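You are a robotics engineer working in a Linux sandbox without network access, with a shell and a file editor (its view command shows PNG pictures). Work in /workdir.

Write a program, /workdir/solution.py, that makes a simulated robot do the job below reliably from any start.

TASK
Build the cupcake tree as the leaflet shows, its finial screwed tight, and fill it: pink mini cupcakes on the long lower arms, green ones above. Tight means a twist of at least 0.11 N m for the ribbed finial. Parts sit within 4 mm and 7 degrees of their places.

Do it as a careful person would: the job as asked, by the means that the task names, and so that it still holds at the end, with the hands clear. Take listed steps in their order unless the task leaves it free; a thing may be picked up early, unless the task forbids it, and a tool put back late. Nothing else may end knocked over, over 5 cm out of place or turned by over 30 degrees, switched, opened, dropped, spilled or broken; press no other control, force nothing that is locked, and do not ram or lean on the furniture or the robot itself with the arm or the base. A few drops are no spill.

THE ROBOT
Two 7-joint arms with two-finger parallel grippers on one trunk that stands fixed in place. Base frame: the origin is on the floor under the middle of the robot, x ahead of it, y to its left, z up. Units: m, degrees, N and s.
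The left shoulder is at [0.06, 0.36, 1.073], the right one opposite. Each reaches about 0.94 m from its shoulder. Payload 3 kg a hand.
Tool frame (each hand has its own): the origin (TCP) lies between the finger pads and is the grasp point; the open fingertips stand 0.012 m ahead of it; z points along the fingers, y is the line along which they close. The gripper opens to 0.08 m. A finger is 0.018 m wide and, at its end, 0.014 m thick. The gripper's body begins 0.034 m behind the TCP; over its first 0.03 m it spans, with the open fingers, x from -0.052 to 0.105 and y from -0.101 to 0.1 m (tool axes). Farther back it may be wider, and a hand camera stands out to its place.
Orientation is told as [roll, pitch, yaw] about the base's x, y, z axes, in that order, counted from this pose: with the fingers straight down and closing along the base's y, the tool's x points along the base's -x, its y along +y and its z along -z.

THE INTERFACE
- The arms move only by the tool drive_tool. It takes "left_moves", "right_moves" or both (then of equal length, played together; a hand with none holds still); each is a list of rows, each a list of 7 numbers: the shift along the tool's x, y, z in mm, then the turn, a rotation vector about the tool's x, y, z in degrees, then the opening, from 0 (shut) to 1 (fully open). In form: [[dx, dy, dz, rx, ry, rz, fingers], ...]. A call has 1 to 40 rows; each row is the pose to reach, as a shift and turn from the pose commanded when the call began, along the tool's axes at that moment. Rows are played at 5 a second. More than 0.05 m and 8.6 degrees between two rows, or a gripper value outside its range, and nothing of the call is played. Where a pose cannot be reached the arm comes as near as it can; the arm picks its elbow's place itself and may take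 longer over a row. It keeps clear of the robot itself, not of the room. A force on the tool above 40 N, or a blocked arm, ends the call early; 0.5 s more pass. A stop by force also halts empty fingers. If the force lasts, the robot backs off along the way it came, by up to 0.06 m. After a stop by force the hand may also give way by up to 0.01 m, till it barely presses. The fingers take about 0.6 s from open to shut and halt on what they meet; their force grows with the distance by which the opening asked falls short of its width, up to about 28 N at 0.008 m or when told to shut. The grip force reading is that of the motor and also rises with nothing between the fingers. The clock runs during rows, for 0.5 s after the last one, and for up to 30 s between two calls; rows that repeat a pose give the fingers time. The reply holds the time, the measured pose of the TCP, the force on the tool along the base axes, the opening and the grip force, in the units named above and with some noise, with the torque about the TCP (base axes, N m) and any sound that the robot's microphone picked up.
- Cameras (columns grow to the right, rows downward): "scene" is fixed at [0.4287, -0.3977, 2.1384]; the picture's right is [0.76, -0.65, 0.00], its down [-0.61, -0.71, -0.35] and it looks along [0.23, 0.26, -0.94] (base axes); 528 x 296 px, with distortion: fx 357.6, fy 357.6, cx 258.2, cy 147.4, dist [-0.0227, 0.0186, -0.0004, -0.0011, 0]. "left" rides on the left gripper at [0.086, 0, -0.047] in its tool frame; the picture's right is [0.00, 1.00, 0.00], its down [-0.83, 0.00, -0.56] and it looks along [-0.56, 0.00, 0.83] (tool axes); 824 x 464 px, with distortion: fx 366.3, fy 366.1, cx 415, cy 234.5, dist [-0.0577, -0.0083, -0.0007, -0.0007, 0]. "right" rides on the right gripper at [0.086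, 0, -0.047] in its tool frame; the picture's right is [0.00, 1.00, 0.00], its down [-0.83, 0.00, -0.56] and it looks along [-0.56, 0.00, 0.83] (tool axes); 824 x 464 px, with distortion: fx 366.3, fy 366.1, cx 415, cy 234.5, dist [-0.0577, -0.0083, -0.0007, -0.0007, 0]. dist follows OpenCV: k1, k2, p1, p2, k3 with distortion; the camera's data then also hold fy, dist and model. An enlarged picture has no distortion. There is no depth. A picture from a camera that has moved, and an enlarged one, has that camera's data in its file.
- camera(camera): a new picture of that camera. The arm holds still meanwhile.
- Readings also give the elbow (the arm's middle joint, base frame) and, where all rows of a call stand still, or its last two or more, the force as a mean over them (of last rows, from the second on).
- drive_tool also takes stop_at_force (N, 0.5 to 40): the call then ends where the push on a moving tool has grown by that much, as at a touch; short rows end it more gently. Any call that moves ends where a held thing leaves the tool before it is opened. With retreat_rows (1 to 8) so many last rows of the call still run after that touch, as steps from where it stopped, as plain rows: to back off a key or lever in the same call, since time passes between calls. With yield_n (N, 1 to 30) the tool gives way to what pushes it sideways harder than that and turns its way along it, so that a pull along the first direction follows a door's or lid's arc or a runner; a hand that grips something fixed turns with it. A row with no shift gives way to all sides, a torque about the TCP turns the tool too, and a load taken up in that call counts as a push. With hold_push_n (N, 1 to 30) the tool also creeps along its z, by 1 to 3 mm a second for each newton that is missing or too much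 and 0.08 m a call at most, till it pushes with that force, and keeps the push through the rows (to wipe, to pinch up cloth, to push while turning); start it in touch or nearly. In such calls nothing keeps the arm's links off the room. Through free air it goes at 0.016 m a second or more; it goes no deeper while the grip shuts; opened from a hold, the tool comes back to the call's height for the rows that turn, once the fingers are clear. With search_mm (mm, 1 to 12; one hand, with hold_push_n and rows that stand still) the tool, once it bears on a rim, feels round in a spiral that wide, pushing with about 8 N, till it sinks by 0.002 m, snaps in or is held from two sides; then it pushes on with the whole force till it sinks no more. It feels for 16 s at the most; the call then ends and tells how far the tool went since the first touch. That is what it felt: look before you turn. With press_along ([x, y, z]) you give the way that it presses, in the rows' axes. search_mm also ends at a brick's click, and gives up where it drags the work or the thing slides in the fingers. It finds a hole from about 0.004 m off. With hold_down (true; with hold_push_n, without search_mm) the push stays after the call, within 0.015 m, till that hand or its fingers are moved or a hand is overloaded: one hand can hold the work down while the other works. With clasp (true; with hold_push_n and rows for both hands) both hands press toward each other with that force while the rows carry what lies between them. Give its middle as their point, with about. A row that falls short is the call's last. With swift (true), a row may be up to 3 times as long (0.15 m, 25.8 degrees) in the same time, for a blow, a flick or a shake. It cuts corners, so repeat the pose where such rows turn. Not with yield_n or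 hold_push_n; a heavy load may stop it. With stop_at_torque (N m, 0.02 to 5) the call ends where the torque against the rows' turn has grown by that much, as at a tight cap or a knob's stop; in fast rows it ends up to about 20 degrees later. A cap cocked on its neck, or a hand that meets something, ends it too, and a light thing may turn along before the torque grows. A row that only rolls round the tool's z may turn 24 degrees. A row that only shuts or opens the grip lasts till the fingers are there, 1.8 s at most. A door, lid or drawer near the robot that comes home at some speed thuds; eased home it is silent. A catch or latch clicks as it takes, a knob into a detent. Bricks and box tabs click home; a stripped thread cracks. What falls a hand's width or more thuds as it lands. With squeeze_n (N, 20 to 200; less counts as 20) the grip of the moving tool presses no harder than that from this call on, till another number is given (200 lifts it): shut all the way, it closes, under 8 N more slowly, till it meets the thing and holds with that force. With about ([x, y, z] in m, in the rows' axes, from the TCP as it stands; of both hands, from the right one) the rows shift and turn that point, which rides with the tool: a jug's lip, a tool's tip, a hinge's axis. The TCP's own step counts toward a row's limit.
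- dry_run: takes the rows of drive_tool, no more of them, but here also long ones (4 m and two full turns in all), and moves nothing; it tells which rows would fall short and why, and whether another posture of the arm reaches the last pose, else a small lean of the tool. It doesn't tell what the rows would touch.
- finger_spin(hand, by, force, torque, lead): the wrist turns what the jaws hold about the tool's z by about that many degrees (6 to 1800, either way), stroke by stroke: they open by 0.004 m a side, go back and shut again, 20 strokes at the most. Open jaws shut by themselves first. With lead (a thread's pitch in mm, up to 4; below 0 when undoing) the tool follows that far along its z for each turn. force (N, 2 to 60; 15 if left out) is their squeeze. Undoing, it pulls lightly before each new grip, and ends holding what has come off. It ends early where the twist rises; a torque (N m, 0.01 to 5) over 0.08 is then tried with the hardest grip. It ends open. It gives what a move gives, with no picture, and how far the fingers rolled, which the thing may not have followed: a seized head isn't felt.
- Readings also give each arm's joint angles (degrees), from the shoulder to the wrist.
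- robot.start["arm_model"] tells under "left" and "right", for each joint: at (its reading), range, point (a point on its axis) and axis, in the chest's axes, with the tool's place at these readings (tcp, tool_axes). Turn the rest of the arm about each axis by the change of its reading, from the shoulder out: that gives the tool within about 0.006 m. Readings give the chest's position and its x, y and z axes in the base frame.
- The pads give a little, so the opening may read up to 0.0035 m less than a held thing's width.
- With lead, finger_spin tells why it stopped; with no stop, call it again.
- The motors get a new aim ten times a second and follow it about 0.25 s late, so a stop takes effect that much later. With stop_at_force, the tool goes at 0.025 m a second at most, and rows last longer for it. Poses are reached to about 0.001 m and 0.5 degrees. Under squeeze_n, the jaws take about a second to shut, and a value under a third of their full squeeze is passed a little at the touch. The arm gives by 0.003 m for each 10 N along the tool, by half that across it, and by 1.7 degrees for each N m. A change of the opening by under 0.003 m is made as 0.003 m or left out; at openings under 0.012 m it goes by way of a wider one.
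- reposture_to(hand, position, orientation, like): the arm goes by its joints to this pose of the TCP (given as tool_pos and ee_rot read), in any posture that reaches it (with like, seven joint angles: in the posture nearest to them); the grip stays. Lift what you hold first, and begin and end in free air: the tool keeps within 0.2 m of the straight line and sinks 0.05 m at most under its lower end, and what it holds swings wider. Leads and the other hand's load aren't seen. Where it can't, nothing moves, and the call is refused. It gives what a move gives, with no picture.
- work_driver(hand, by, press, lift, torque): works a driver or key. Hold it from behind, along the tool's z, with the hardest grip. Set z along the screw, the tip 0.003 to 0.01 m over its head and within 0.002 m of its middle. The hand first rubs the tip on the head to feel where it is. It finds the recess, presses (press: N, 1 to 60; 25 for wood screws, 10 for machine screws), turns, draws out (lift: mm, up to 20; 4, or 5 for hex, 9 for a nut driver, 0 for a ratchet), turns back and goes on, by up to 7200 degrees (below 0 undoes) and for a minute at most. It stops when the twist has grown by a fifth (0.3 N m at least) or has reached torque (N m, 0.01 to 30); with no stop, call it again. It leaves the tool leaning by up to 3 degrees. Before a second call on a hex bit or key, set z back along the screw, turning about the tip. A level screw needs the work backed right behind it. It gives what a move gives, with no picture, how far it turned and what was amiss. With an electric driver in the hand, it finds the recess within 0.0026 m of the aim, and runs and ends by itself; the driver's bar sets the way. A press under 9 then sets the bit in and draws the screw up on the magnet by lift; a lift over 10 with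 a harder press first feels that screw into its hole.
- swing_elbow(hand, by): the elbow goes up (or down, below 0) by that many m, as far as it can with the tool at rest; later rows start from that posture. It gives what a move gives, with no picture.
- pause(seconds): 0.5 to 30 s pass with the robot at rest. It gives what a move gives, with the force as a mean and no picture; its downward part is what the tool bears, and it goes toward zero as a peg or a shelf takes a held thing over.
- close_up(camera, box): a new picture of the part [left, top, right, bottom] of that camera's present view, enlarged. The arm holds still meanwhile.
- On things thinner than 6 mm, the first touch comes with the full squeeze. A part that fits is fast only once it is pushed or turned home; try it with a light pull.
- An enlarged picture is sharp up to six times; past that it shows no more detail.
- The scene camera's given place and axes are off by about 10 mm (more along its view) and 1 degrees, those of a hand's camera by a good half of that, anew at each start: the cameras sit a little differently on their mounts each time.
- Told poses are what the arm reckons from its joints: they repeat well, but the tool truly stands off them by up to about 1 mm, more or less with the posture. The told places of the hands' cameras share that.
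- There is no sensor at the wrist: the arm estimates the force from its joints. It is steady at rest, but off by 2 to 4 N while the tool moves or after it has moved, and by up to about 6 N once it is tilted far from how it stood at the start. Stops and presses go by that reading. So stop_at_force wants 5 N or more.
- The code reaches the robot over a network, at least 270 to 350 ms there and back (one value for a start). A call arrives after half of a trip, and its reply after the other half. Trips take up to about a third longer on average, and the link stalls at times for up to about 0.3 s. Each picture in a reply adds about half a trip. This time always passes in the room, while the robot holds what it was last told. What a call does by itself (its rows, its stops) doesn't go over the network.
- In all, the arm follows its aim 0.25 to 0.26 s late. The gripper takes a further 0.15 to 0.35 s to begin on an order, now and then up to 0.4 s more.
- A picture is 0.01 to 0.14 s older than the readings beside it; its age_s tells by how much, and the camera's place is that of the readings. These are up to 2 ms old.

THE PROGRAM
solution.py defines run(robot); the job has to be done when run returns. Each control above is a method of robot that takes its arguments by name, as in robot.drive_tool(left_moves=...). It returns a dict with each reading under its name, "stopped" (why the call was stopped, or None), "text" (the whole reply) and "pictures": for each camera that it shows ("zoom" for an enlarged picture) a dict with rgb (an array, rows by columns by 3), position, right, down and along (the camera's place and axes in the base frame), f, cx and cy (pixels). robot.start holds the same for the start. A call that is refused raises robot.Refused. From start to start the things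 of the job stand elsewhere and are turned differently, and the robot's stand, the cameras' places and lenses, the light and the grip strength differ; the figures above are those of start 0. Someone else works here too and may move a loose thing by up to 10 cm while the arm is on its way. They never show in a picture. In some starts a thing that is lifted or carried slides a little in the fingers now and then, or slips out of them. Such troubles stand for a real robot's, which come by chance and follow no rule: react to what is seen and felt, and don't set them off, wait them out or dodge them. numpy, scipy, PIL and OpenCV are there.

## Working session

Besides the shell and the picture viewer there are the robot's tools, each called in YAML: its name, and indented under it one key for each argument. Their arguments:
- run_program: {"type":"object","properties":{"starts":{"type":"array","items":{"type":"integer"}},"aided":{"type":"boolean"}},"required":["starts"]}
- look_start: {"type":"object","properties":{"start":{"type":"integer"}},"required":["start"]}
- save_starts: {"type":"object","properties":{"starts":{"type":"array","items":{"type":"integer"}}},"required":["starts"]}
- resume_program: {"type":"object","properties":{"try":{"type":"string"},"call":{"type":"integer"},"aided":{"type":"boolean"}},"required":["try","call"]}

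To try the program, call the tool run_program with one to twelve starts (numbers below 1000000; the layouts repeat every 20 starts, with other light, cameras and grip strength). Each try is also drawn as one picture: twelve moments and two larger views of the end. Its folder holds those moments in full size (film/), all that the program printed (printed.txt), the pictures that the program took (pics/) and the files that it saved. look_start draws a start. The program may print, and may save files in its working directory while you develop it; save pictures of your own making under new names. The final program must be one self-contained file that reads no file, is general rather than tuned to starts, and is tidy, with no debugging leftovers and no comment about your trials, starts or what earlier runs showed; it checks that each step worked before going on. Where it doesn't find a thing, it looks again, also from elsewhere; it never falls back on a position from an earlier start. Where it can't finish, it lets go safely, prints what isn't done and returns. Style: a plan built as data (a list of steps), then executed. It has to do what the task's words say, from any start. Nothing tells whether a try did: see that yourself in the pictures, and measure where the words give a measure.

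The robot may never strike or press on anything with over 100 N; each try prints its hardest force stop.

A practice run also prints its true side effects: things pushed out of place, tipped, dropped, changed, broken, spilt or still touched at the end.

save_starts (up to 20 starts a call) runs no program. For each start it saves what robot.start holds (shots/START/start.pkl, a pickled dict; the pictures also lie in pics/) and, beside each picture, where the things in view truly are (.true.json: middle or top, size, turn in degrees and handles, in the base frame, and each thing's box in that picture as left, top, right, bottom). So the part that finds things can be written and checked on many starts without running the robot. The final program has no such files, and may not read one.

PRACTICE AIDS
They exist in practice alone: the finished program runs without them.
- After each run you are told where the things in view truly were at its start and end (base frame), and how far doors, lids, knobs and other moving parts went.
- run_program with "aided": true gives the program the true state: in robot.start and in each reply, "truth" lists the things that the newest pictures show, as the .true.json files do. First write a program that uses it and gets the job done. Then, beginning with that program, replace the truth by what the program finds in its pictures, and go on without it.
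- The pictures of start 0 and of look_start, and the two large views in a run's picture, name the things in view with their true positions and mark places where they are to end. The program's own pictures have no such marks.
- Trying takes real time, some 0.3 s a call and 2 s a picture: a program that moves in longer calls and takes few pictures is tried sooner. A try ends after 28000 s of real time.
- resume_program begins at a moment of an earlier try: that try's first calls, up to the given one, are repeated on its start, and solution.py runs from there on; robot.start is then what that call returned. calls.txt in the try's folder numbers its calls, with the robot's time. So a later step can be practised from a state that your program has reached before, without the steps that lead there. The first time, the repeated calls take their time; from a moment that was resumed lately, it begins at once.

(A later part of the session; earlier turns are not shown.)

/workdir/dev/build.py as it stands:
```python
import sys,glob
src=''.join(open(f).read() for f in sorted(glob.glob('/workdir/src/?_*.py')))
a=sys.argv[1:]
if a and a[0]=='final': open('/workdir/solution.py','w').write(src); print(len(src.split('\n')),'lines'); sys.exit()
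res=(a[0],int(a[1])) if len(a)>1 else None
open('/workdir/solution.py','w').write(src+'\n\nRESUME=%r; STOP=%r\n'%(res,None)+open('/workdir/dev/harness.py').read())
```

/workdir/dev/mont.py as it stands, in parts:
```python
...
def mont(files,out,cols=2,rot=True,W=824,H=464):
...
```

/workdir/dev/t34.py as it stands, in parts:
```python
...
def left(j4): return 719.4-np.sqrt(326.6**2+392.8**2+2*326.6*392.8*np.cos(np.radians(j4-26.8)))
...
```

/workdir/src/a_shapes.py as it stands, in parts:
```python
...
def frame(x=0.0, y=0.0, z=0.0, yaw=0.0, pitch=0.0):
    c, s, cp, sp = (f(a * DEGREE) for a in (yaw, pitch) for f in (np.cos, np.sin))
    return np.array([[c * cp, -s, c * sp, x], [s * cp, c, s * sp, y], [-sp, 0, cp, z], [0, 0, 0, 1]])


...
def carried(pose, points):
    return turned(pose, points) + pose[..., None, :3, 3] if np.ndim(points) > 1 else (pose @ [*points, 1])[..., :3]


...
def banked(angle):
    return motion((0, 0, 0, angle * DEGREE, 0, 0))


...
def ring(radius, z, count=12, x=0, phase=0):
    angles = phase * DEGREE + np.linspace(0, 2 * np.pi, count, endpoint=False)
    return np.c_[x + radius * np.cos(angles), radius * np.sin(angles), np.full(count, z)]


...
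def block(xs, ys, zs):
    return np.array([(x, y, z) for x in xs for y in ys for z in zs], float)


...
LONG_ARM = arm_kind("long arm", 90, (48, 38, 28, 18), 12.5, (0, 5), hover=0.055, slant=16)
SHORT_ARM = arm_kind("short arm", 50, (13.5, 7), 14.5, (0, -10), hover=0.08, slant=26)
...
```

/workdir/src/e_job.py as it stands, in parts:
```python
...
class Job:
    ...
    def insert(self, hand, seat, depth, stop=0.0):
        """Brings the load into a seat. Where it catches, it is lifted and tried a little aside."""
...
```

run_program:
  starts: [43,44,45,46,47,48]

```text
start 43: the program ran to its end; ended at 950 s after 407 calls; force stops 0; side effects: none; picture: runs/059_start43/film.png
truly, at the start (base frame, m): cupcake tree foot middle [0.795, -0.05, 0.77], turned -60.0 degrees; six-sided post middle [0.855, -0.21, 0.858], turned -90.0 degrees; arm hub middle [0.655, -0.19, 0.79], turned -90.0 degrees; long cup arm middle [0.71, 0.322, 0.778], turned 0.0 degrees; pink mini cupcake middle [0.655, -0.272, 0.774], turned -90.0 degrees; long cup arm middle [0.71, 0.214, 0.778], turned 0.0 degrees; pink mini cupcake middle [0.655, -0.347, 0.774], turned -90.0 degrees; long cup arm middle [0.71, 0.106, 0.778], turned 0.0 degrees; pink mini cupcake middle [0.655, -0.422, 0.774], turned -90.0 degrees; arm hub middle [0.743, -0.19, 0.79], turned -90.0 degrees; short cup arm middle [0.69, 0.268, 0.778], turned 0.0 degrees; green mini cupcake middle [0.73, -0.272, 0.774], turned -90.0 degrees; short cup arm middle [0.69, 0.16, 0.778], turned 0.0 degrees; green mini cupcake middle [0.73, -0.347, 0.774], turned -90.0 degrees; short cup arm middle [0.69, 0.052, 0.778], turned 0.0 degrees; green mini cupcake middle [0.73, -0.422, 0.774], turned -90.0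 degrees
truly, at the end (base frame, m): cupcake tree foot middle [0.751, -0.061, 0.77], turned -41.0 degrees; six-sided post middle [0.751, -0.061, 0.866], turned -103.0 degrees; arm hub middle [0.751, -0.061, 0.836], turned -43.0 degrees; long cup arm middle [0.768, 0.013, 0.873], turned 77.0 degrees; pink mini cupcake middle [0.832, -0.137, 0.91], turned -82.0 degrees; long cup arm middle [0.678, -0.084, 0.873], turned -163.0 degrees; pink mini cupcake middle [0.644, -0.093, 0.911], turned -70.0 degrees; long cup arm middle [0.807, -0.113, 0.873], turned -43.0 degrees; pink mini cupcake middle [0.777, 0.047, 0.911], turned -166.0 degrees; arm hub middle [0.751, -0.061, 0.916], turned -103.0 degrees; short cup arm middle [0.71, -0.023, 0.954], turned 137.0 degrees; green mini cupcake middle [0.736, -0.131, 0.991], turned -81.0 degrees; short cup arm middle [0.739, -0.116, 0.954], turned -103.0 degrees; green mini cupcake middle [0.82, -0.039, 0.991], turned -70.0 degrees; short cup arm middle [0.804, -0.044, 0.954], turned 17.0 degrees; green mini cupcake middle [0.699, -0.012, 0.991], turned -61.0 degrees
The tree is built and filled.

start 44: the program ran to its end; ended at 532 s after 260 calls; force stops 0; side effects: none; picture: runs/059_start44/film.png
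truly, at the start (base frame, m): cupcake tree foot middle [0.795, -0.05, 0.77], turned -60.0 degrees; six-sided post middle [0.855, -0.21, 0.858], turned -90.0 degrees; arm hub middle [0.655, -0.19, 0.79], turned -90.0 degrees; long cup arm middle [0.71, 0.322, 0.778], turned 0.0 degrees; pink mini cupcake middle [0.655, -0.272, 0.774], turned -90.0 degrees; long cup arm middle [0.71, 0.214, 0.778], turned 0.0 degrees; pink mini cupcake middle [0.655, -0.347, 0.774], turned -90.0 degrees; long cup arm middle [0.71, 0.106, 0.778], turned 0.0 degrees; pink mini cupcake middle [0.655, -0.422, 0.774], turned -90.0 degrees; arm hub middle [0.743, -0.19, 0.79], turned -90.0 degrees; short cup arm middle [0.69, 0.268, 0.778], turned 0.0 degrees; green mini cupcake middle [0.73, -0.272, 0.774], turned -90.0 degrees; short cup arm middle [0.69, 0.16, 0.778], turned 0.0 degrees; green mini cupcake middle [0.73, -0.347, 0.774], turned -90.0 degrees; short cup arm middle [0.69, 0.052, 0.778], turned 0.0 degrees; green mini cupcake middle [0.73, -0.422, 0.774], turned -90.0 degrees
truly, at the end (base frame, m): cupcake tree foot middle [0.751, -0.061, 0.77], turned -40.0 degrees; six-sided post middle [0.751, -0.061, 0.866], turned -100.0 degrees; arm hub middle [0.751, -0.061, 0.836], turned -40.0 degrees; long cup arm middle [0.765, 0.014, 0.873], turned 80.0 degrees; pink mini cupcake middle [0.655, -0.272, 0.774], turned -90.0 degrees; long cup arm middle [0.68, -0.087, 0.874], turned -160.0 degrees; pink mini cupcake middle [0.655, -0.347, 0.774], turned -90.0 degrees; long cup arm middle [0.81, -0.11, 0.873], turned -40.0 degrees; pink mini cupcake middle [0.655, -0.422, 0.774], turned -90.0 degrees; arm hub middle [0.751, -0.061, 0.916], turned -100.0 degrees; short cup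 arm middle [0.679, 0.265, 0.775], turned -12.0 degrees; green mini cupcake middle [0.73, -0.272, 0.774], turned -90.0 degrees; short cup arm middle [0.69, 0.16, 0.778], turned 0.0 degrees; green mini cupcake middle [0.73, -0.347, 0.774], turned -90.0 degrees; short cup arm middle [0.804, -0.042, 0.954], turned 20.0 degrees; green mini cupcake middle [0.73, -0.422, 0.774], turned -90.0 degrees
Setback: the left hand did not get where it should: stopped in row 6 (left hand): the held thing left the tool; the commanded pose is now the measured one
Setback: no hand has room to stand up the short arm
Setback: no hand has room to stand up the short arm
Setback: no hand has room to stand up the short arm
Setback: no hand has room to stand up the short arm
Not done: short arms, finial, pink cupcakes, green cupcakes

start 45: the program ran to its end; ended at 936 s after 404 calls; force stops 0; side effects: none; picture: runs/059_start45/film.png
truly, at the start (base frame, m): cupcake tree foot middle [0.795, -0.05, 0.77], turned -60.0 degrees; six-sided post middle [0.855, -0.21, 0.858], turned -90.0 degrees; arm hub middle [0.655, -0.19, 0.79], turned -90.0 degrees; long cup arm middle [0.71, 0.322, 0.778], turned 0.0 degrees; pink mini cupcake middle [0.655, -0.272, 0.774], turned -90.0 degrees; long cup arm middle [0.71, 0.214, 0.778], turned 0.0 degrees; pink mini cupcake middle [0.655, -0.347, 0.774], turned -90.0 degrees; long cup arm middle [0.71, 0.106, 0.778], turned 0.0 degrees; pink mini cupcake middle [0.655, -0.422, 0.774], turned -90.0 degrees; arm hub middle [0.743, -0.19, 0.79], turned -90.0 degrees; short cup arm middle [0.69, 0.268, 0.778], turned 0.0 degrees; green mini cupcake middle [0.73, -0.272, 0.774], turned -90.0 degrees; short cup arm middle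 [0.69, 0.16, 0.778], turned 0.0 degrees; green mini cupcake middle [0.73, -0.347, 0.774], turned -90.0 degrees; short cup arm middle [0.69, 0.052, 0.778], turned 0.0 degrees; green mini cupcake middle [0.73, -0.422, 0.774], turned -90.0 degrees
truly, at the end (base frame, m): cupcake tree foot middle [0.751, -0.061, 0.77], turned -44.0 degrees; six-sided post middle [0.751, -0.062, 0.866], turned -44.0 degrees; arm hub middle [0.751, -0.062, 0.836], turned -45.0 degrees; long cup arm middle [0.77, 0.012, 0.873], turned 75.0 degrees; pink mini cupcake middle [0.779, 0.047, 0.911], turned -172.0 degrees; long cup arm middle [0.677, -0.082, 0.873], turned -165.0 degrees; pink mini cupcake middle [0.643, -0.091, 0.911], turned -66.0 degrees; long cup arm middle [0.805, -0.115, 0.873], turned -45.0 degrees; pink mini cupcake middle [0.83, -0.14, 0.91], turned -58.0 degrees; arm hub middle [0.751, -0.062, 0.916], turned -105.0 degrees; short cup arm middle [0.711, -0.023, 0.954], turned 136.0 degrees; green mini cupcake middle [0.733, -0.131, 0.991], turned -76.0 degrees; short cup arm middle [0.737, -0.116, 0.954], turned -105.0 degrees; green mini cupcake middle [0.82, -0.044, 0.992], turned -70.0 degrees; short cup arm middle [0.804, -0.047, 0.954], turned 15.0 degrees; green mini cupcake middle [0.699, -0.01, 0.991], turned -57.0 degrees
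The tree is built and filled.

start 46: the program ran to its end; ended at 922 s after 400 calls; force stops 0; side effects: none; picture: runs/059_start46/film.png
truly, at the start (base frame, m): cupcake tree foot middle [0.795, -0.05, 0.77], turned -60.0 degrees; six-sided post middle [0.855, -0.21, 0.858], turned -90.0 degrees; arm hub middle [0.655, -0.19, 0.79], turned -90.0 degrees; long cup arm middle [0.71, 0.322, 0.778], turned 0.0 degrees; pink mini cupcake middle [0.655, -0.272, 0.774], turned -90.0 degrees; long cup arm middle [0.71, 0.214, 0.778], turned 0.0 degrees; pink mini cupcake middle [0.655, -0.347, 0.774], turned -90.0 degrees; long cup arm middle [0.71, 0.106, 0.778], turned 0.0 degrees; pink mini cupcake middle [0.655, -0.422, 0.774], turned -90.0 degrees; arm hub middle [0.743, -0.19, 0.79], turned -90.0 degrees; short cup arm middle [0.69, 0.268, 0.778], turned 0.0 degrees; green mini cupcake middle [0.73, -0.272, 0.774], turned -90.0 degrees; short cup arm middle [0.69, 0.16, 0.778], turned 0.0 degrees; green mini cupcake middle [0.73, -0.347, 0.774], turned -90.0 degrees; short cup arm middle [0.69, 0.052, 0.778], turned 0.0 degrees; green mini cupcake middle [0.73, -0.422, 0.774], turned -90.0 degrees
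truly, at the end (base frame, m): cupcake tree foot middle [0.751, -0.062, 0.77], turned -44.0 degrees; six-sided post middle [0.751, -0.062, 0.866], turned -45.0 degrees; arm hub middle [0.751, -0.062, 0.836], turned -45.0 degrees; long cup arm middle [0.77, 0.012, 0.873], turned 75.0 degrees; pink mini cupcake middle [0.78, 0.045, 0.911], turned -167.0 degrees; long cup arm middle [0.678, -0.082, 0.873], turned -165.0 degrees; pink mini cupcake middle [0.643, -0.09, 0.911], turned -66.0 degrees; long cup arm middle [0.805, -0.115, 0.873], turned -45.0 degrees; pink mini cupcake middle [0.83, -0.14, 0.91], turned -78.0 degrees; arm hub middle [0.751, -0.062, 0.916], turned -104.0 degrees; short cup arm middle [0.71, -0.023, 0.954], turned 136.0 degrees; green mini cupcake middle [0.699, -0.011, 0.991], turned -69.0 degrees; short cup arm middle [0.738, -0.116, 0.954], turned -104.0 degrees; green mini cupcake middle [0.734, -0.132, 0.991], turned -77.0 degrees; short cup arm middle [0.805, -0.046, 0.954], turned 16.0 degrees; green mini cupcake middle [0.82, -0.041, 0.991], turned -64.0 degrees
The tree is built and filled.

start 47: the program ran to its end; ended at 1081 s after 471 calls; force stops 0; side effects: none; picture: runs/059_start47/film.png
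truly, at the start (base frame, m): cupcake tree foot middle [0.795, -0.05, 0.77], turned -60.0 degrees; six-sided post middle [0.855, -0.21, 0.858], turned -90.0 degrees; arm hub middle [0.655, -0.19, 0.79], turned -90.0 degrees; long cup arm middle [0.71, 0.322, 0.778], turned 0.0 degrees; pink mini cupcake middle [0.655, -0.272, 0.774], turned -90.0 degrees; long cup arm middle [0.71, 0.214, 0.778], turned 0.0 degrees; pink mini cupcake middle [0.655, -0.347, 0.774], turned -90.0 degrees; long cup arm middle [0.71, 0.106, 0.778], turned 0.0 degrees; pink mini cupcake middle [0.655, -0.422, 0.774], turned -90.0 degrees; arm hub middle [0.743, -0.19, 0.79], turned -90.0 degrees; short cup arm middle [0.69, 0.268, 0.778], turned 0.0 degrees; green mini cupcake middle [0.73, -0.272, 0.774], turned -90.0 degrees; short cup arm middle [0.69, 0.16, 0.778], turned 0.0 degrees; green mini cupcake middle [0.73, -0.347, 0.774], turned -90.0 degrees; short cup arm middle [0.69, 0.052, 0.778], turned 0.0 degrees; green mini cupcake middle [0.73, -0.422, 0.774], turned -90.0 degrees
truly, at the end (base frame, m): cupcake tree foot middle [0.752, -0.062, 0.77], turned -43.0 degrees; six-sided post middle [0.751, -0.062, 0.866], turned -44.0 degrees; arm hub middle [0.752, -0.062, 0.836], turned -43.0 degrees; long cup arm middle [0.769, 0.012, 0.873], turned 77.0 degrees; pink mini cupcake middle [0.833, -0.138, 0.91], turned -83.0 degrees; long cup arm middle [0.679, -0.084, 0.873], turned -163.0 degrees; pink mini cupcake middle [0.779, 0.047, 0.911], turned -170.0 degrees; long cup arm middle [0.807, -0.114, 0.873], turned -43.0 degrees; pink mini cupcake middle [0.645, -0.093, 0.911], turned -61.0 degrees; arm hub middle [0.751, -0.062, 0.916], turned -103.0 degrees; short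 cup arm middle [0.711, -0.023, 0.954], turned 137.0 degrees; green mini cupcake middle [0.735, -0.131, 0.991], turned -81.0 degrees; short cup arm middle [0.738, -0.116, 0.954], turned -103.0 degrees; green mini cupcake middle [0.7, -0.011, 0.991], turned -65.0 degrees; short cup arm middle [0.805, -0.046, 0.954], turned 17.0 degrees; green mini cupcake middle [0.82, -0.04, 0.991], turned -60.0 degrees
Setback: the left hand did not get where it should: stopped in row 5 (left hand): the held thing left the tool; the commanded pose is now the measured one
Setback: the right hand did not get where it should: stopped in row 5 (right hand): the held thing left the tool; the commanded pose is now the measured one
Setback: the right hand did not get where it should: stopped in row 7 (right hand): the held thing left the tool; the commanded pose is now the measured one
The tree is built and filled.

start 48: the program ran to its end; ended at 941 s after 406 calls; force stops 0; side effects: none; picture: runs/059_start48/film.png
truly, at the start (base frame, m): cupcake tree foot middle [0.795, -0.05, 0.77], turned -60.0 degrees; six-sided post middle [0.855, -0.21, 0.858], turned -90.0 degrees; arm hub middle [0.655, -0.19, 0.79], turned -90.0 degrees; long cup arm middle [0.71, 0.322, 0.778], turned 0.0 degrees; pink mini cupcake middle [0.655, -0.272, 0.774], turned -90.0 degrees; long cup arm middle [0.71, 0.214, 0.778], turned 0.0 degrees; pink mini cupcake middle [0.655, -0.347, 0.774], turned -90.0 degrees; long cup arm middle [0.71, 0.106, 0.778], turned 0.0 degrees; pink mini cupcake middle [0.655, -0.422, 0.774], turned -90.0 degrees; arm hub middle [0.743, -0.19, 0.79], turned -90.0 degrees; short cup arm middle [0.69, 0.268, 0.778], turned 0.0 degrees; green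 mini cupcake middle [0.73, -0.272, 0.774], turned -90.0 degrees; short cup arm middle [0.69, 0.16, 0.778], turned 0.0 degrees; green mini cupcake middle [0.73, -0.347, 0.774], turned -90.0 degrees; short cup arm middle [0.69, 0.052, 0.778], turned 0.0 degrees; green mini cupcake middle [0.73, -0.422, 0.774], turned -90.0 degrees
truly, at the end (base frame, m): cupcake tree foot middle [0.751, -0.061, 0.77], turned -40.0 degrees; six-sided post middle [0.751, -0.061, 0.866], turned -102.0 degrees; arm hub middle [0.751, -0.061, 0.836], turned -41.0 degrees; long cup arm middle [0.766, 0.014, 0.873], turned 79.0 degrees; pink mini cupcake middle [0.836, -0.133, 0.91], turned -81.0 degrees; long cup arm middle [0.679, -0.086, 0.873], turned -161.0 degrees; pink mini cupcake middle [0.772, 0.048, 0.911], turned -168.0 degrees; long cup arm middle [0.809, -0.111, 0.873], turned -41.0 degrees; pink mini cupcake middle [0.646, -0.097, 0.911], turned -58.0 degrees; arm hub middle [0.751, -0.061, 0.916], turned -102.0 degrees; short cup arm middle [0.709, -0.024, 0.954], turned 138.0 degrees; green mini cupcake middle [0.737, -0.13, 0.991], turned -75.0 degrees; short cup arm middle [0.74, -0.116, 0.954], turned -102.0 degrees; green mini cupcake middle [0.82, -0.038, 0.991], turned -71.0 degrees; short cup arm middle [0.804, -0.043, 0.954], turned 18.0 degrees; green mini cupcake middle [0.697, -0.013, 0.992], turned -57.0 degrees
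The tree is built and filled.
```

```bash
cd /workdir; ls runs/059_start44/pics | tail -40 | tr '\n' ' '; sed -n '205,262p' runs/059_start44/calls.txt | tr '\n' ';'; cat dev/mont.py
```

```text
250_left.json 250_left.png 252_right.json 252_right.png 254_left.json 254_left.png 256_right.json 256_right.png 258_left.json 258_left.png 260_right.json 260_right.png 263_zoom.json 263_zoom.png 266_zoom.json 266_zoom.png 268_zoom.json 268_zoom.png 270_zoom.json 270_zoom.png 273_zoom.json 273_zoom.png 276_left.json 276_left.png 278_right.json 278_right.png 281_zoom.json 281_zoom.png 283_left.json 283_left.png 285_right.json 285_right.png 289_zoom.json 289_zoom.png 291_left.json 291_left.png 293_right.json 293_right.png 296_zoom.json 296_zoom.png 205 400.6 s drive_tool;206 402.4 s drive_tool;207 404.1 s drive_tool;208 405.9 s drive_tool;209 407.5 s drive_tool;210 412.5 s drive_tool;211 414.1 s drive_tool;212 414.4 s camera;213 417.4 s drive_tool;214 417.7 s camera;215 422.2 s drive_tool;216 422.5 s camera;217 424.6 s drive_tool;218 424.9 s camera;219 428.0 s drive_tool;220 428.3 s camera;221 430.6 s drive_tool;222 430.9 s camera;223 435.1 s drive_tool;224 435.4 s camera;225 437.8 s drive_tool;226 438.1 s camera;227 441.1 s drive_tool;228 443.4 s drive_tool;229 443.7 s close_up;230 447.0 s drive_tool;231 447.3 s close_up;232 450.6 s drive_tool;233 450.9 s close_up;234 454.3 s drive_tool;235 454.6 s close_up;236 460.6 s drive_tool;237 463.6 s drive_tool;238 463.9 s close_up;239 473.6 s drive_tool;240 474.0 s camera;241 476.8 s drive_tool;242 477.1 s camera;243 481.6 s drive_tool;244 483.7 s drive_tool;245 484.0 s close_up;246 493.0 s drive_tool;247 493.3 s camera;248 496.3 s drive_tool;249 496.6 s camera;250 500.9 s drive_tool;251 503.0 s drive_tool;252 503.3 s close_up;253 511.7 s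 drive_tool;254 512.0 s camera;255 515.0 s drive_tool;256 515.3 s camera;257 519.7 s drive_tool;258 521.7 s drive_tool;259 522.0 s close_up;260 531.9 s drive_tool;import sys
from PIL import Image, ImageDraw
def mont(files,out,cols=2,rot=True,W=824,H=464):
    rows=(len(files)+cols-1)//cols
    im=Image.new('RGB',(W*cols,H*rows))
    for i,f in enumerate(files):
        a=Image.open(f).convert('RGB')
        if rot: a=a.rotate(180)
        a=a.resize((W,H),Image.LANCZOS)
        ImageDraw.Draw(a).text((4,4),f.split('/')[-1],fill=(255,0,0))
        im.paste(a,((i%cols)*W,(i//cols)*H))
    im.save(out)
if __name__=='__main__':
    d=sys.argv[1]; mont([f'{d}/{n}.png' for n in sys.argv[3:]],'pics/'+sys.argv[2]+'.png')
```

View /workdir/runs/059_start44/film.png

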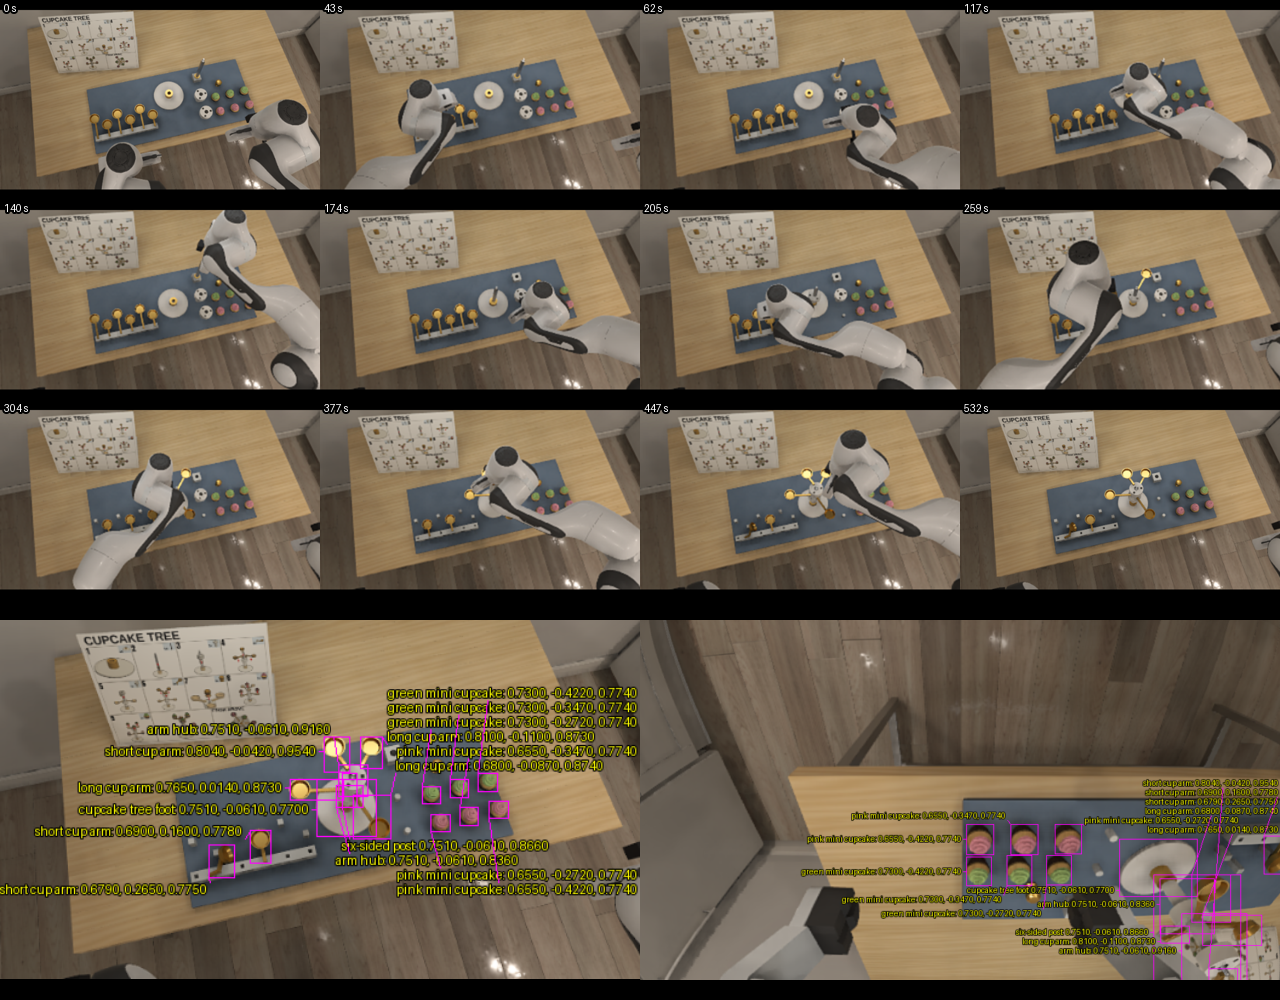

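```bash
cd /workdir; ls runs/059_start44/pics | grep png | tail -34 | tr '\n' ' '; python3 -c "
import sys; sys.path.insert(0,'dev')
from mont import mont
d='runs/059_start44/pics/'
mont([d+n+'.png' for n in ('273_zoom','281_zoom','296_zoom','291_left')],'/tmp/m.png')"
```

```text
197_zoom.png 199_zoom.png 206_zoom.png 208_zoom.png 210_zoom.png 211_right.png 219_zoom.png 221_zoom.png 229_zoom.png 232_zoom.png 234_zoom.png 235_left.png 245_left.png 247_right.png 250_left.png 252_right.png 254_left.png 256_right.png 258_left.png 260_right.png 263_zoom.png 266_zoom.png 268_zoom.png 270_zoom.png 273_zoom.png 276_left.png 278_right.png 281_zoom.png 283_left.png 285_right.png 289_zoom.png 291_left.png 293_right.png 296_zoom.png 
```

View /tmp/m.png

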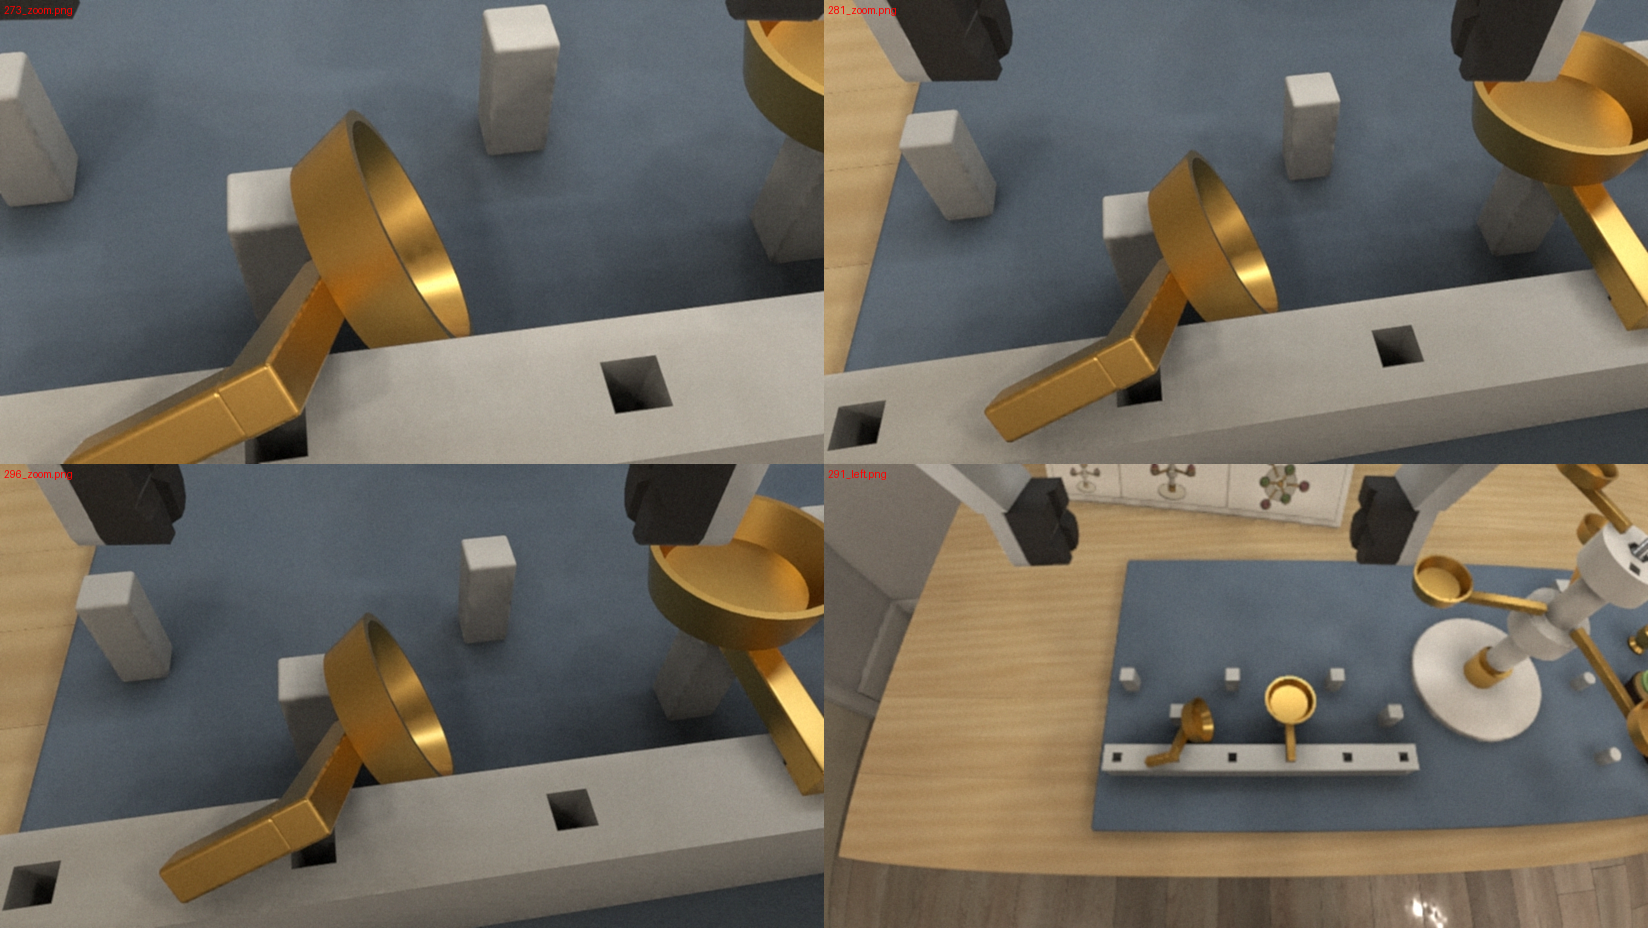

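```bash
cd /workdir; python3 dev/build.py; echo "STOP=6; SETBACKS_IN_A_ROW=2" >> solution.py
```

```text
(no output)
```

run_program:
  starts: [44]
  aided: true

```text
start 44: the program ran to its end; ended at 392 s after 187 calls; force stops 0; side effects: none; picture: runs/060_start44/film.png
truly, at the start (base frame, m): cupcake tree foot middle [0.795, -0.05, 0.77], turned -60.0 degrees; six-sided post middle [0.855, -0.21, 0.858], turned -90.0 degrees; arm hub middle [0.655, -0.19, 0.79], turned -90.0 degrees; long cup arm middle [0.71, 0.322, 0.778], turned 0.0 degrees; pink mini cupcake middle [0.655, -0.272, 0.774], turned -90.0 degrees; long cup arm middle [0.71, 0.214, 0.778], turned 0.0 degrees; pink mini cupcake middle [0.655, -0.347, 0.774], turned -90.0 degrees; long cup arm middle [0.71, 0.106, 0.778], turned 0.0 degrees; pink mini cupcake middle [0.655, -0.422, 0.774], turned -90.0 degrees; arm hub middle [0.743, -0.19, 0.79], turned -90.0 degrees; short cup arm middle [0.69, 0.268, 0.778], turned 0.0 degrees; green mini cupcake middle [0.73, -0.272, 0.774], turned -90.0 degrees; short cup arm middle [0.69, 0.16, 0.778], turned 0.0 degrees; green mini cupcake middle [0.73, -0.347, 0.774], turned -90.0 degrees; short cup arm middle [0.69, 0.052, 0.778], turned 0.0 degrees; green mini cupcake middle [0.73, -0.422, 0.774], turned -90.0 degrees
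truly, at the end (base frame, m): cupcake tree foot middle [0.752, -0.061, 0.77], turned -37.0 degrees; six-sided post middle [0.752, -0.061, 0.866], turned -96.0 degrees; arm hub middle [0.752, -0.061, 0.836], turned -38.0 degrees; long cup arm middle [0.681, -0.09, 0.873], turned -158.0 degrees; pink mini cupcake middle [0.655, -0.272, 0.774], turned -90.0 degrees; long cup arm middle [0.679, 0.132, 0.781], turned 22.0 degrees; pink mini cupcake middle [0.655, -0.347, 0.774], turned -90.0 degrees; long cup arm middle [0.812, -0.108, 0.873], turned -38.0 degrees; pink mini cupcake middle [0.655, -0.422, 0.774], turned -90.0 degrees; arm hub middle [0.743, -0.19, 0.79], turned -90.0 degrees; short cup arm middle [0.69, 0.268, 0.778], turned 0.0 degrees; green mini cupcake middle [0.73, -0.272, 0.774], turned -90.0 degrees; short cup arm middle [0.689, 0.159, 0.778], turned 0.0 degrees; green mini cupcake middle [0.73, -0.347, 0.774], turned -90.0 degrees; short cup arm middle [0.69, 0.052, 0.778], turned 0.0 degrees; green mini cupcake middle [0.73, -0.422, 0.774], turned -90.0 degrees
Setback: the left hand did not get where it should: stopped in row 6 (left hand): the held thing left the tool; the commanded pose is now the measured one
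Setback: the left hand did not get hold of the long arm
Not done: long arms, upper hub, short arms
calls 187 time 392.0 cpu 92 wall 577
```

```bash
cd /workdir; tail -28 runs/060_start44/log.txt | cut -c1-220; ls runs/060_start44/*.jpg | tail -8; python3 -c "
import sys,glob; sys.path.insert(0,'dev')
from mont import mont
f=sorted(glob.glob('runs/060_start44/*_long*.jpg'))[-2:]+sorted(glob.glob('runs/060_start44/pics/*left.png'))[-2:]
mont(f,'/tmp/m.png',W=700,H=394)"
```

```text
  #128 drive_tool F [0.3, -0.9, -1.7] w 0.007 stopped in row 2 (left hand): the force on the tool changed by as much as was asked; the commanded pose now li
  #128 feel 6 N True off [-0.16 -0.12  8.3 ] F [ 0.3 -0.9 -1.7] J7 74 model 57
  #131 long arm e0.89 c1.00 moved [ 1.3 -1.2 -1.8  0.6  1.2 -0.7] err [-0.57 -0.02  1.18] yaw -0.6 (true tilt 1) 
== long arms call 130 t 273
  #134 hub e0.64 c0.92 moved [-1.  -0.1  0.1  0.  -0.3 -0.2] err [-1.    0.01  0.66] yaw -0.1 (true tilt 0) 
  pick left long arm [651.73 212.14 781.48] yaw -180 lean -5
  #136 long arm e0.85 c1.00 moved [ 2.5  1.2  0.  -0.1  0.1 -0.9] err [-0.79  0.17  1.94] yaw -0.5 (true tilt 0) 
  #141 feel 8 N False off [-0.27 -0.07  0.17] F [ 2.  -0.2  1.9] J7 -137 model -168
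  holds w 0.0070 f 36.1 J [ -37.   64.   65.   93.  -59.   70. -138.]
  #144 long arm held e0.80 c1.00 moved [ 0.   0.7 -0.2  0.1 -0.1  0.8] err [-0.48  0.01  0.92] yaw 0.2 (true tilt 0) 
  #145 drive_tool F [2.2, 1.3, 0.3] w 0.0 stopped in row 6 (left hand): the held thing left the tool; the commanded pose is now the measured one
  #145 follow failed: from [702. 214. 849.] hd 180 tilt 6 roll -123 [ -36.8   64.1   65.2   92.7  -58.6   70.4 -137.6] to [761.   7. 925.] hd -98 tilt 5 roll -26 at [731. 113. 887.] hd -141 tilt 6 roll -75 [-21.9  64.2  
Setback: the left hand did not get where it should: stopped in row 6 (left hand): the held thing left the tool; the commanded pose is now the measured one
  #145 holds_load False
  #149 truth new: [('long cup arm', [0.679, 0.133, 0.781], 20.0, 88)]
  survey floor 0.7511 16 [('hub', 741, -190, 752, 150), ('pin', 654, -273, 751, -76), ('pin', 655, -422, 751, 27), ('pin', 655, -350, 750, 88), ('gre', 729, -347, 752, -52), ('gre', 731, -273, 750, 128), ('gre', 729, -42
  #166 long arm e0.14 c0.03 moved [-1.7  0.9 -0.2 -0.2 -0.3  4. ] err [-48.77 120.45   1.72] yaw 123.9 (true tilt 1) BAD
  #168 long arm e0.08 c0.03 moved [ 0.2  2.8 -0.3  0.1  0.1  2.6] err [ 79.64 104.51   1.9 ] yaw -117.5 (true tilt 1) BAD
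  find_fallen [(array([723., 132., 788.]), np.float64(10.0))]
  #170 long arm e0.37 c1.00 moved [-3.7 23.4  4.2 10.7 -4.5 -1.7] err [-1.34 19.04 -5.83] yaw -10.8 (true tilt 88) 
  #171 long arm e0.98 c1.00 moved [-10.6   4.6   7.   -4.   -6.3  -1.6] err [-9.35 20.47 -1.55] yaw -11.4 (true tilt 88) 
  #173 long arm e0.95 c1.00 moved [ 0.2 -0.1  0.1 -0.   0.1 -0.1] err [-9.2  20.47 -1.4 ] yaw -11.5 (true tilt 88) 
== long arms call 172 t 361
  pick left long arm [615.4  145.36 781.25] yaw -172 lean 20
  #176 long arm e0.97 c1.00 moved [-0.4  0.1 -0.1 -0.1  0.1 -7.9] err [-10.    25.28  -1.5 ] yaw -19.4 (true tilt 88) 
  #182 feel 8 N False off [-0.25 -0.47  0.03] F [ 0.4 -0.1  0.4] J7 -100 model -160
Setback: the left hand did not get hold of the long arm
Not done: long arms, upper hub, short arms
runs/060_start44/136_long.jpg
runs/060_start44/144_long.jpg
runs/060_start44/166_long.jpg
runs/060_start44/168_long.jpg
runs/060_start44/170_long.jpg
runs/060_start44/171_long.jpg
runs/060_start44/173_long.jpg
runs/060_start44/176_long.jpg
```

View /tmp/m.png

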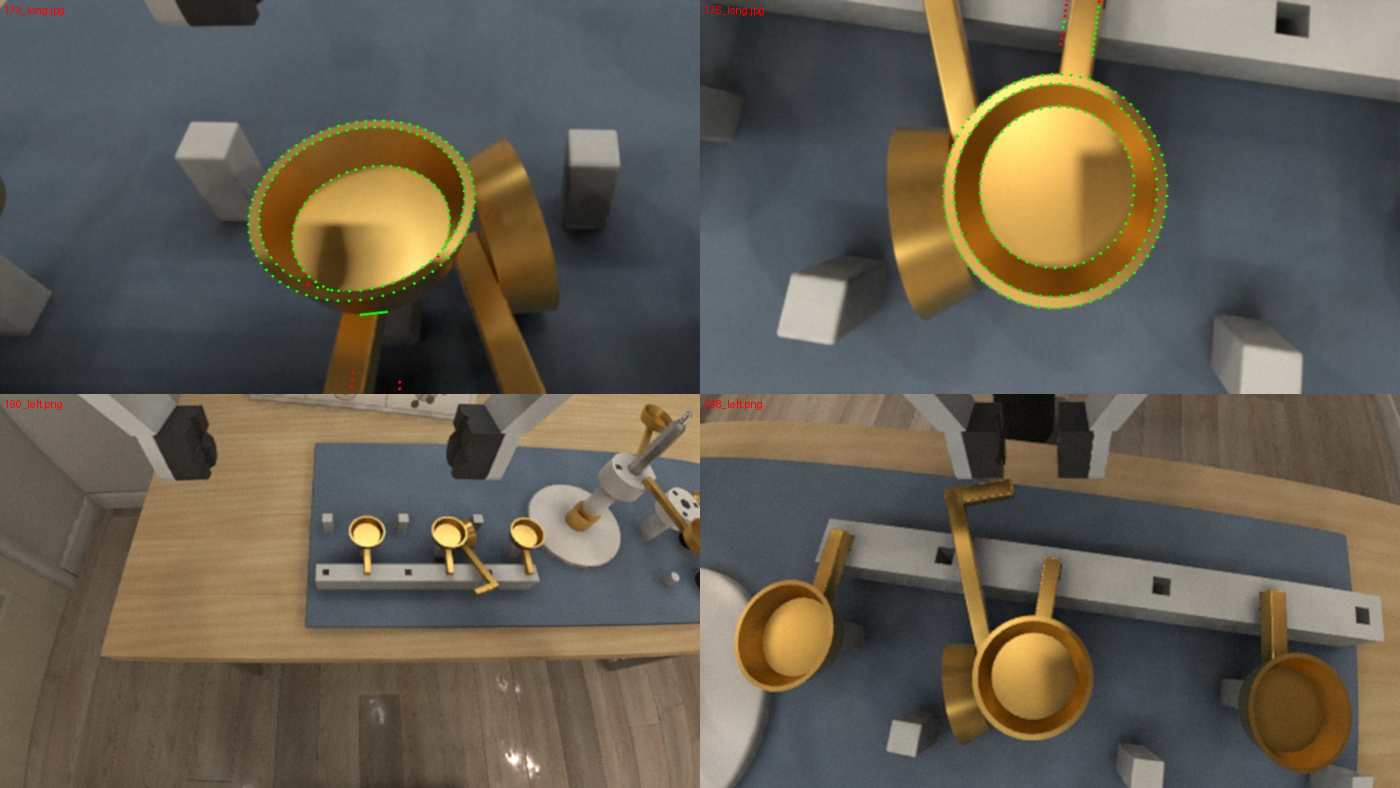

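```bash
cd /workdir; cat dev/lib.py dev/ed.py; ls runs/060_start44/pics | grep -v json | tail -22 | tr '\n' ' '; ls runs/060_start44/*.pk; grep -l "find_fallen" runs/0[45]*/log.txt | while read f; do echo $f; grep -A1 -h "find_fallen" $f | grep -i " arm" | cut -c1-140 | head -4; done; cat runs/060_start44/pics/190_left.json | head -c 700
```

```text
import sys,glob,pickle,time
def source(parts='abcdef'):
    return ''.join(open(f).read() for f in sorted(glob.glob('/workdir/src/?_*.py')) if f.split('/')[-1][0] in parts)
exec(compile(source('abcdef'),'solution','exec'))
np.set_printoptions(precision=2,suppress=True,linewidth=170)
def overlay(v,kind,pose,im=None,edges=None):
    im=np.clip(v.image,0,255).astype(np.uint8).copy() if im is None else im
    e=kind.edges[kind.edges[:,2]>=kind.sunk-1e-6] if edges is None else edges
    e=v.showing(e,pose); px,ac=v.trace(e,pose); t,ok=v.nearest_edges(px,ac,3)
    tol=max(1.0,0.25*MM*v.scale(carried(pose,kind.mark)))
    for p,q,o in zip(px,t,ok):
        if abs(p).max()<2000: cv2.circle(im,(int(p[0]*16),int(p[1]*16)),18,(0,255,0) if o>0.3 and norm(p-q)<tol else (255,0,0),-1,cv2.LINE_AA,4)
    return im
def kit():
    P=[Part(FOOT,frame(.795,-.05,.75,0)),Part(POST,frame(.855,-.21,.754,30)),Part(HUB,frame(.655,-.19,.75,30)),Part(HUB,frame(.743,-.19,.75,30)),Part(FINIAL,frame(.8,-.31,.75))]
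    for y in(-.272,-.347,-.422): P+=[Part(PINK,frame(.655,y,.75)),Part(GREEN,frame(.73,y,.75))]
    for y in(.052,.16,.268): P+=[Part(SHORT_ARM,frame(.655,y,.78)),Part(LONG_ARM,frame(.655,y+.054,.78))]
    return P
def load(f): return pickle.load(open(f,'rb'))
def classes(v):
    C=dict(mat=(60,80,140),pale=(255,255,255),pink=(255,0,255),green=(0,255,0),wood=(120,70,30),paper=(255,0,0),brass=(255,220,0))
    im=np.zeros(v.image.shape,np.uint8)
    for k,m in v.masks.items(): im[m]=C[k]
    return im
def picture(f):
    import json
    p=json.load(open(f[:-4]+'.json')); p['rgb']=cv2.imread(f)[...,::-1].copy(); return p
def sub(f,a,b):
    f='/workdir/src/'+{'a':'a_shapes.py','b':'b_vision.py','c':'c_hand.py','d':'d_room.py','e':'e_job.py'}.get(f,'../dev/'+f)
    s=open(f).read(); assert s.count(a)==1,(f,a,s.count(a)); open(f,'w').write(s.replace(a,b))
def between(f,a,b,new):
    f='/workdir/src/'+{'a':'a_shapes.py','b':'b_vision.py','c':'c_hand.py','d':'d_room.py','e':'e_job.py'}.get(f,'../dev/'+f)
    s=open(f).read(); assert s.count(a)==1,(f,a,s.count(a)); i=s.index(a); j=s.index(b,i) if b else len(s); open(f,'w').write(s[:i]+new+s[j:])
146_left.png 151_left.png 157_zoom.png 160_zoom.png 162_zoom.png 163_left.png 171_left.png 177_left.png 179_right.png 181_left.png 183_right.png 185_left.png 188_right.png 190_left.png 192_right.png 195_zoom.png 198_zoom.png 200_zoom.png 201_zoom.png 204_zoom.png 207_zoom.png 208_left.png runs/060_start44/state109.pk
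runs/060_start44/state130.pk
runs/060_start44/state172.pk
runs/060_start44/state37.pk
runs/060_start44/state52.pk
runs/060_start44/state72.pk
runs/060_start44/state90.pk
runs/048_start39/log.txt
runs/048_start40/log.txt
  #216 short arm e0.17 c0.52 moved [2.4 1.2 0.1 0.7 0.2 1. ]  BAD
  #250 short arm e0.17 c0.92 moved [ 4.9 -2.3  0.5  0.2 -0.  -1.8]  BAD
  #284 short arm e0.15 c1.00 moved [ 0.1  1.  -0.2 -0.2  0.  -2.3]  BAD
  #318 short arm e0.46 c0.68 moved [ -5.3 -11.4   9.7  24.1 -12.6  -5.8]  
runs/051_start40/log.txt
  #215 short arm e0.81 c1.00 moved [ -3.4   0.6  11.4 -27.7 -11.8 -14.5] err [ 1.64 -0.2   0.24] yaw 12.1 (true tilt 37) 
runs/054_start40/log.txt
  #221 short arm e0.92 c1.00 moved [ -0.2   1.5   0.  -12.1   0.5  -3.2] err [ 0.27 -0.38 -0.34] yaw 13.3 (true tilt 50) 
  #289 short arm e0.64 c0.92 moved [ 1.5  3.8  1.4 -3.7 10.7  6.3] err [-1.03 -0.06  2.82] yaw 2.1 (true tilt 48) 
runs/057_start3/log.txt
  #165 long arm e0.85 c1.00 moved [ 1.   0.8  1.1 12.  -1.  -0.2] err [1.68 1.61 0.64] yaw -6.1 (true tilt 24) 
runs/057_start8/log.txt
  #162 long arm e0.13 c0.27 moved [-3.6  2.2  0.1  0.   0.  -0.1] err [ -8.96  -0.19 -12.91] yaw 6.1 (true tilt 43) BAD
runs/058_start3/log.txt
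  #178 long arm e0.52 c1.00 moved [ 3.2  1.7  0.4  7.   7.3 -0.7] err [-1.01  2.17  3.78] yaw -6.1 (true tilt 33) 
  #252 long arm e0.83 c0.96 moved [ 5.6 -1.5 -3.6 16.9  6.4 -0.7] err [0.95 1.69 1.02] yaw -6.9 (true tilt 24) 
runs/058_start8/log.txt
  #284 short arm e0.75 c0.96 moved [  0.2   1.4   0.2 -46.9   8.9  -8.3] err [0.02 1.45 2.86] yaw 25.7 (true tilt 52) 
{"position": [0.4861, 0.3004, 1.1446], "right": [-0.0006, 1.0, -0.0014], "down": [0.9264, 0.0012, 0.3766], "along": [0.3766, -0.0011, -0.9264], "f": 366.3, "cx": 415.0, "cy": 234.5, "fy": 366.1, "dist": [-0.0577, -0.0083, -0.0007, -0.0007, 0], "model": "radial", "age_s": 0.035}
```

```bash
cd /workdir/dev; python3 - <<'E'
from lib import *
for kind,L in ((SHORT_ARM,50),(LONG_ARM,90)):
    pts=np.vstack([ring(19.5,8,72,x=L),ring(23.6,20.3,72,x=L),block((-4,L),(-4,4),(0,8)),block((-4,4),(-4,4),[-24])])
    v=np.array([64*(L+4),1536,3440,2375]); c=(v@np.array([(L/2-2,0,4),(0,0,-12),(L,0,9.6),(L,0,15.7)]))/v.sum()
    out=[]
    for b in range(0,181,7):
        hs=[(-carried(frame(pitch=p)@banked(b),pts-c)[:,2].min(),p) for p in range(-40,41)]
        out.append('%d:%.1f(%d)'%(b,*min(hs)))
    print(c.round(1),*out)
E
```

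```text
[34.3  0.   6.1] 0:13.8(26) 7:14.0(26) 14:14.5(25) 21:14.9(24) 28:15.5(22) 35:16.0(19) 42:16.3(15) 49:16.7(11) 56:16.9(6) 63:16.8(1) 70:16.7(-4) 77:17.1(-10) 84:17.7(-16) 91:18.1(-22) 98:19.1(-23) 105:19.9(-24) 112:20.4(-25) 119:20.8(-26) 126:20.7(-26) 133:20.6(-26) 140:20.2(-25) 147:19.6(-25) 154:18.7(-24) 161:17.8(-23) 168:16.9(-22) 175:15.6(-5)
[58.5  0.   5.7] 0:14.1(16) 7:14.6(16) 14:14.6(15) 21:14.7(15) 28:15.1(13) 35:15.7(11) 42:16.5(9) 49:16.7(6) 56:17.0(3) 63:16.9(1) 70:16.4(-2) 77:17.0(-5) 84:17.0(-9) 91:17.3(-12) 98:18.3(-13) 105:19.4(-13) 112:19.7(-14) 119:20.1(-14) 126:20.1(-14) 133:19.7(-14) 140:19.3(-14) 147:18.5(-13) 154:17.5(-12) 161:16.3(-11) 168:14.9(-10) 175:13.5(-10)
```

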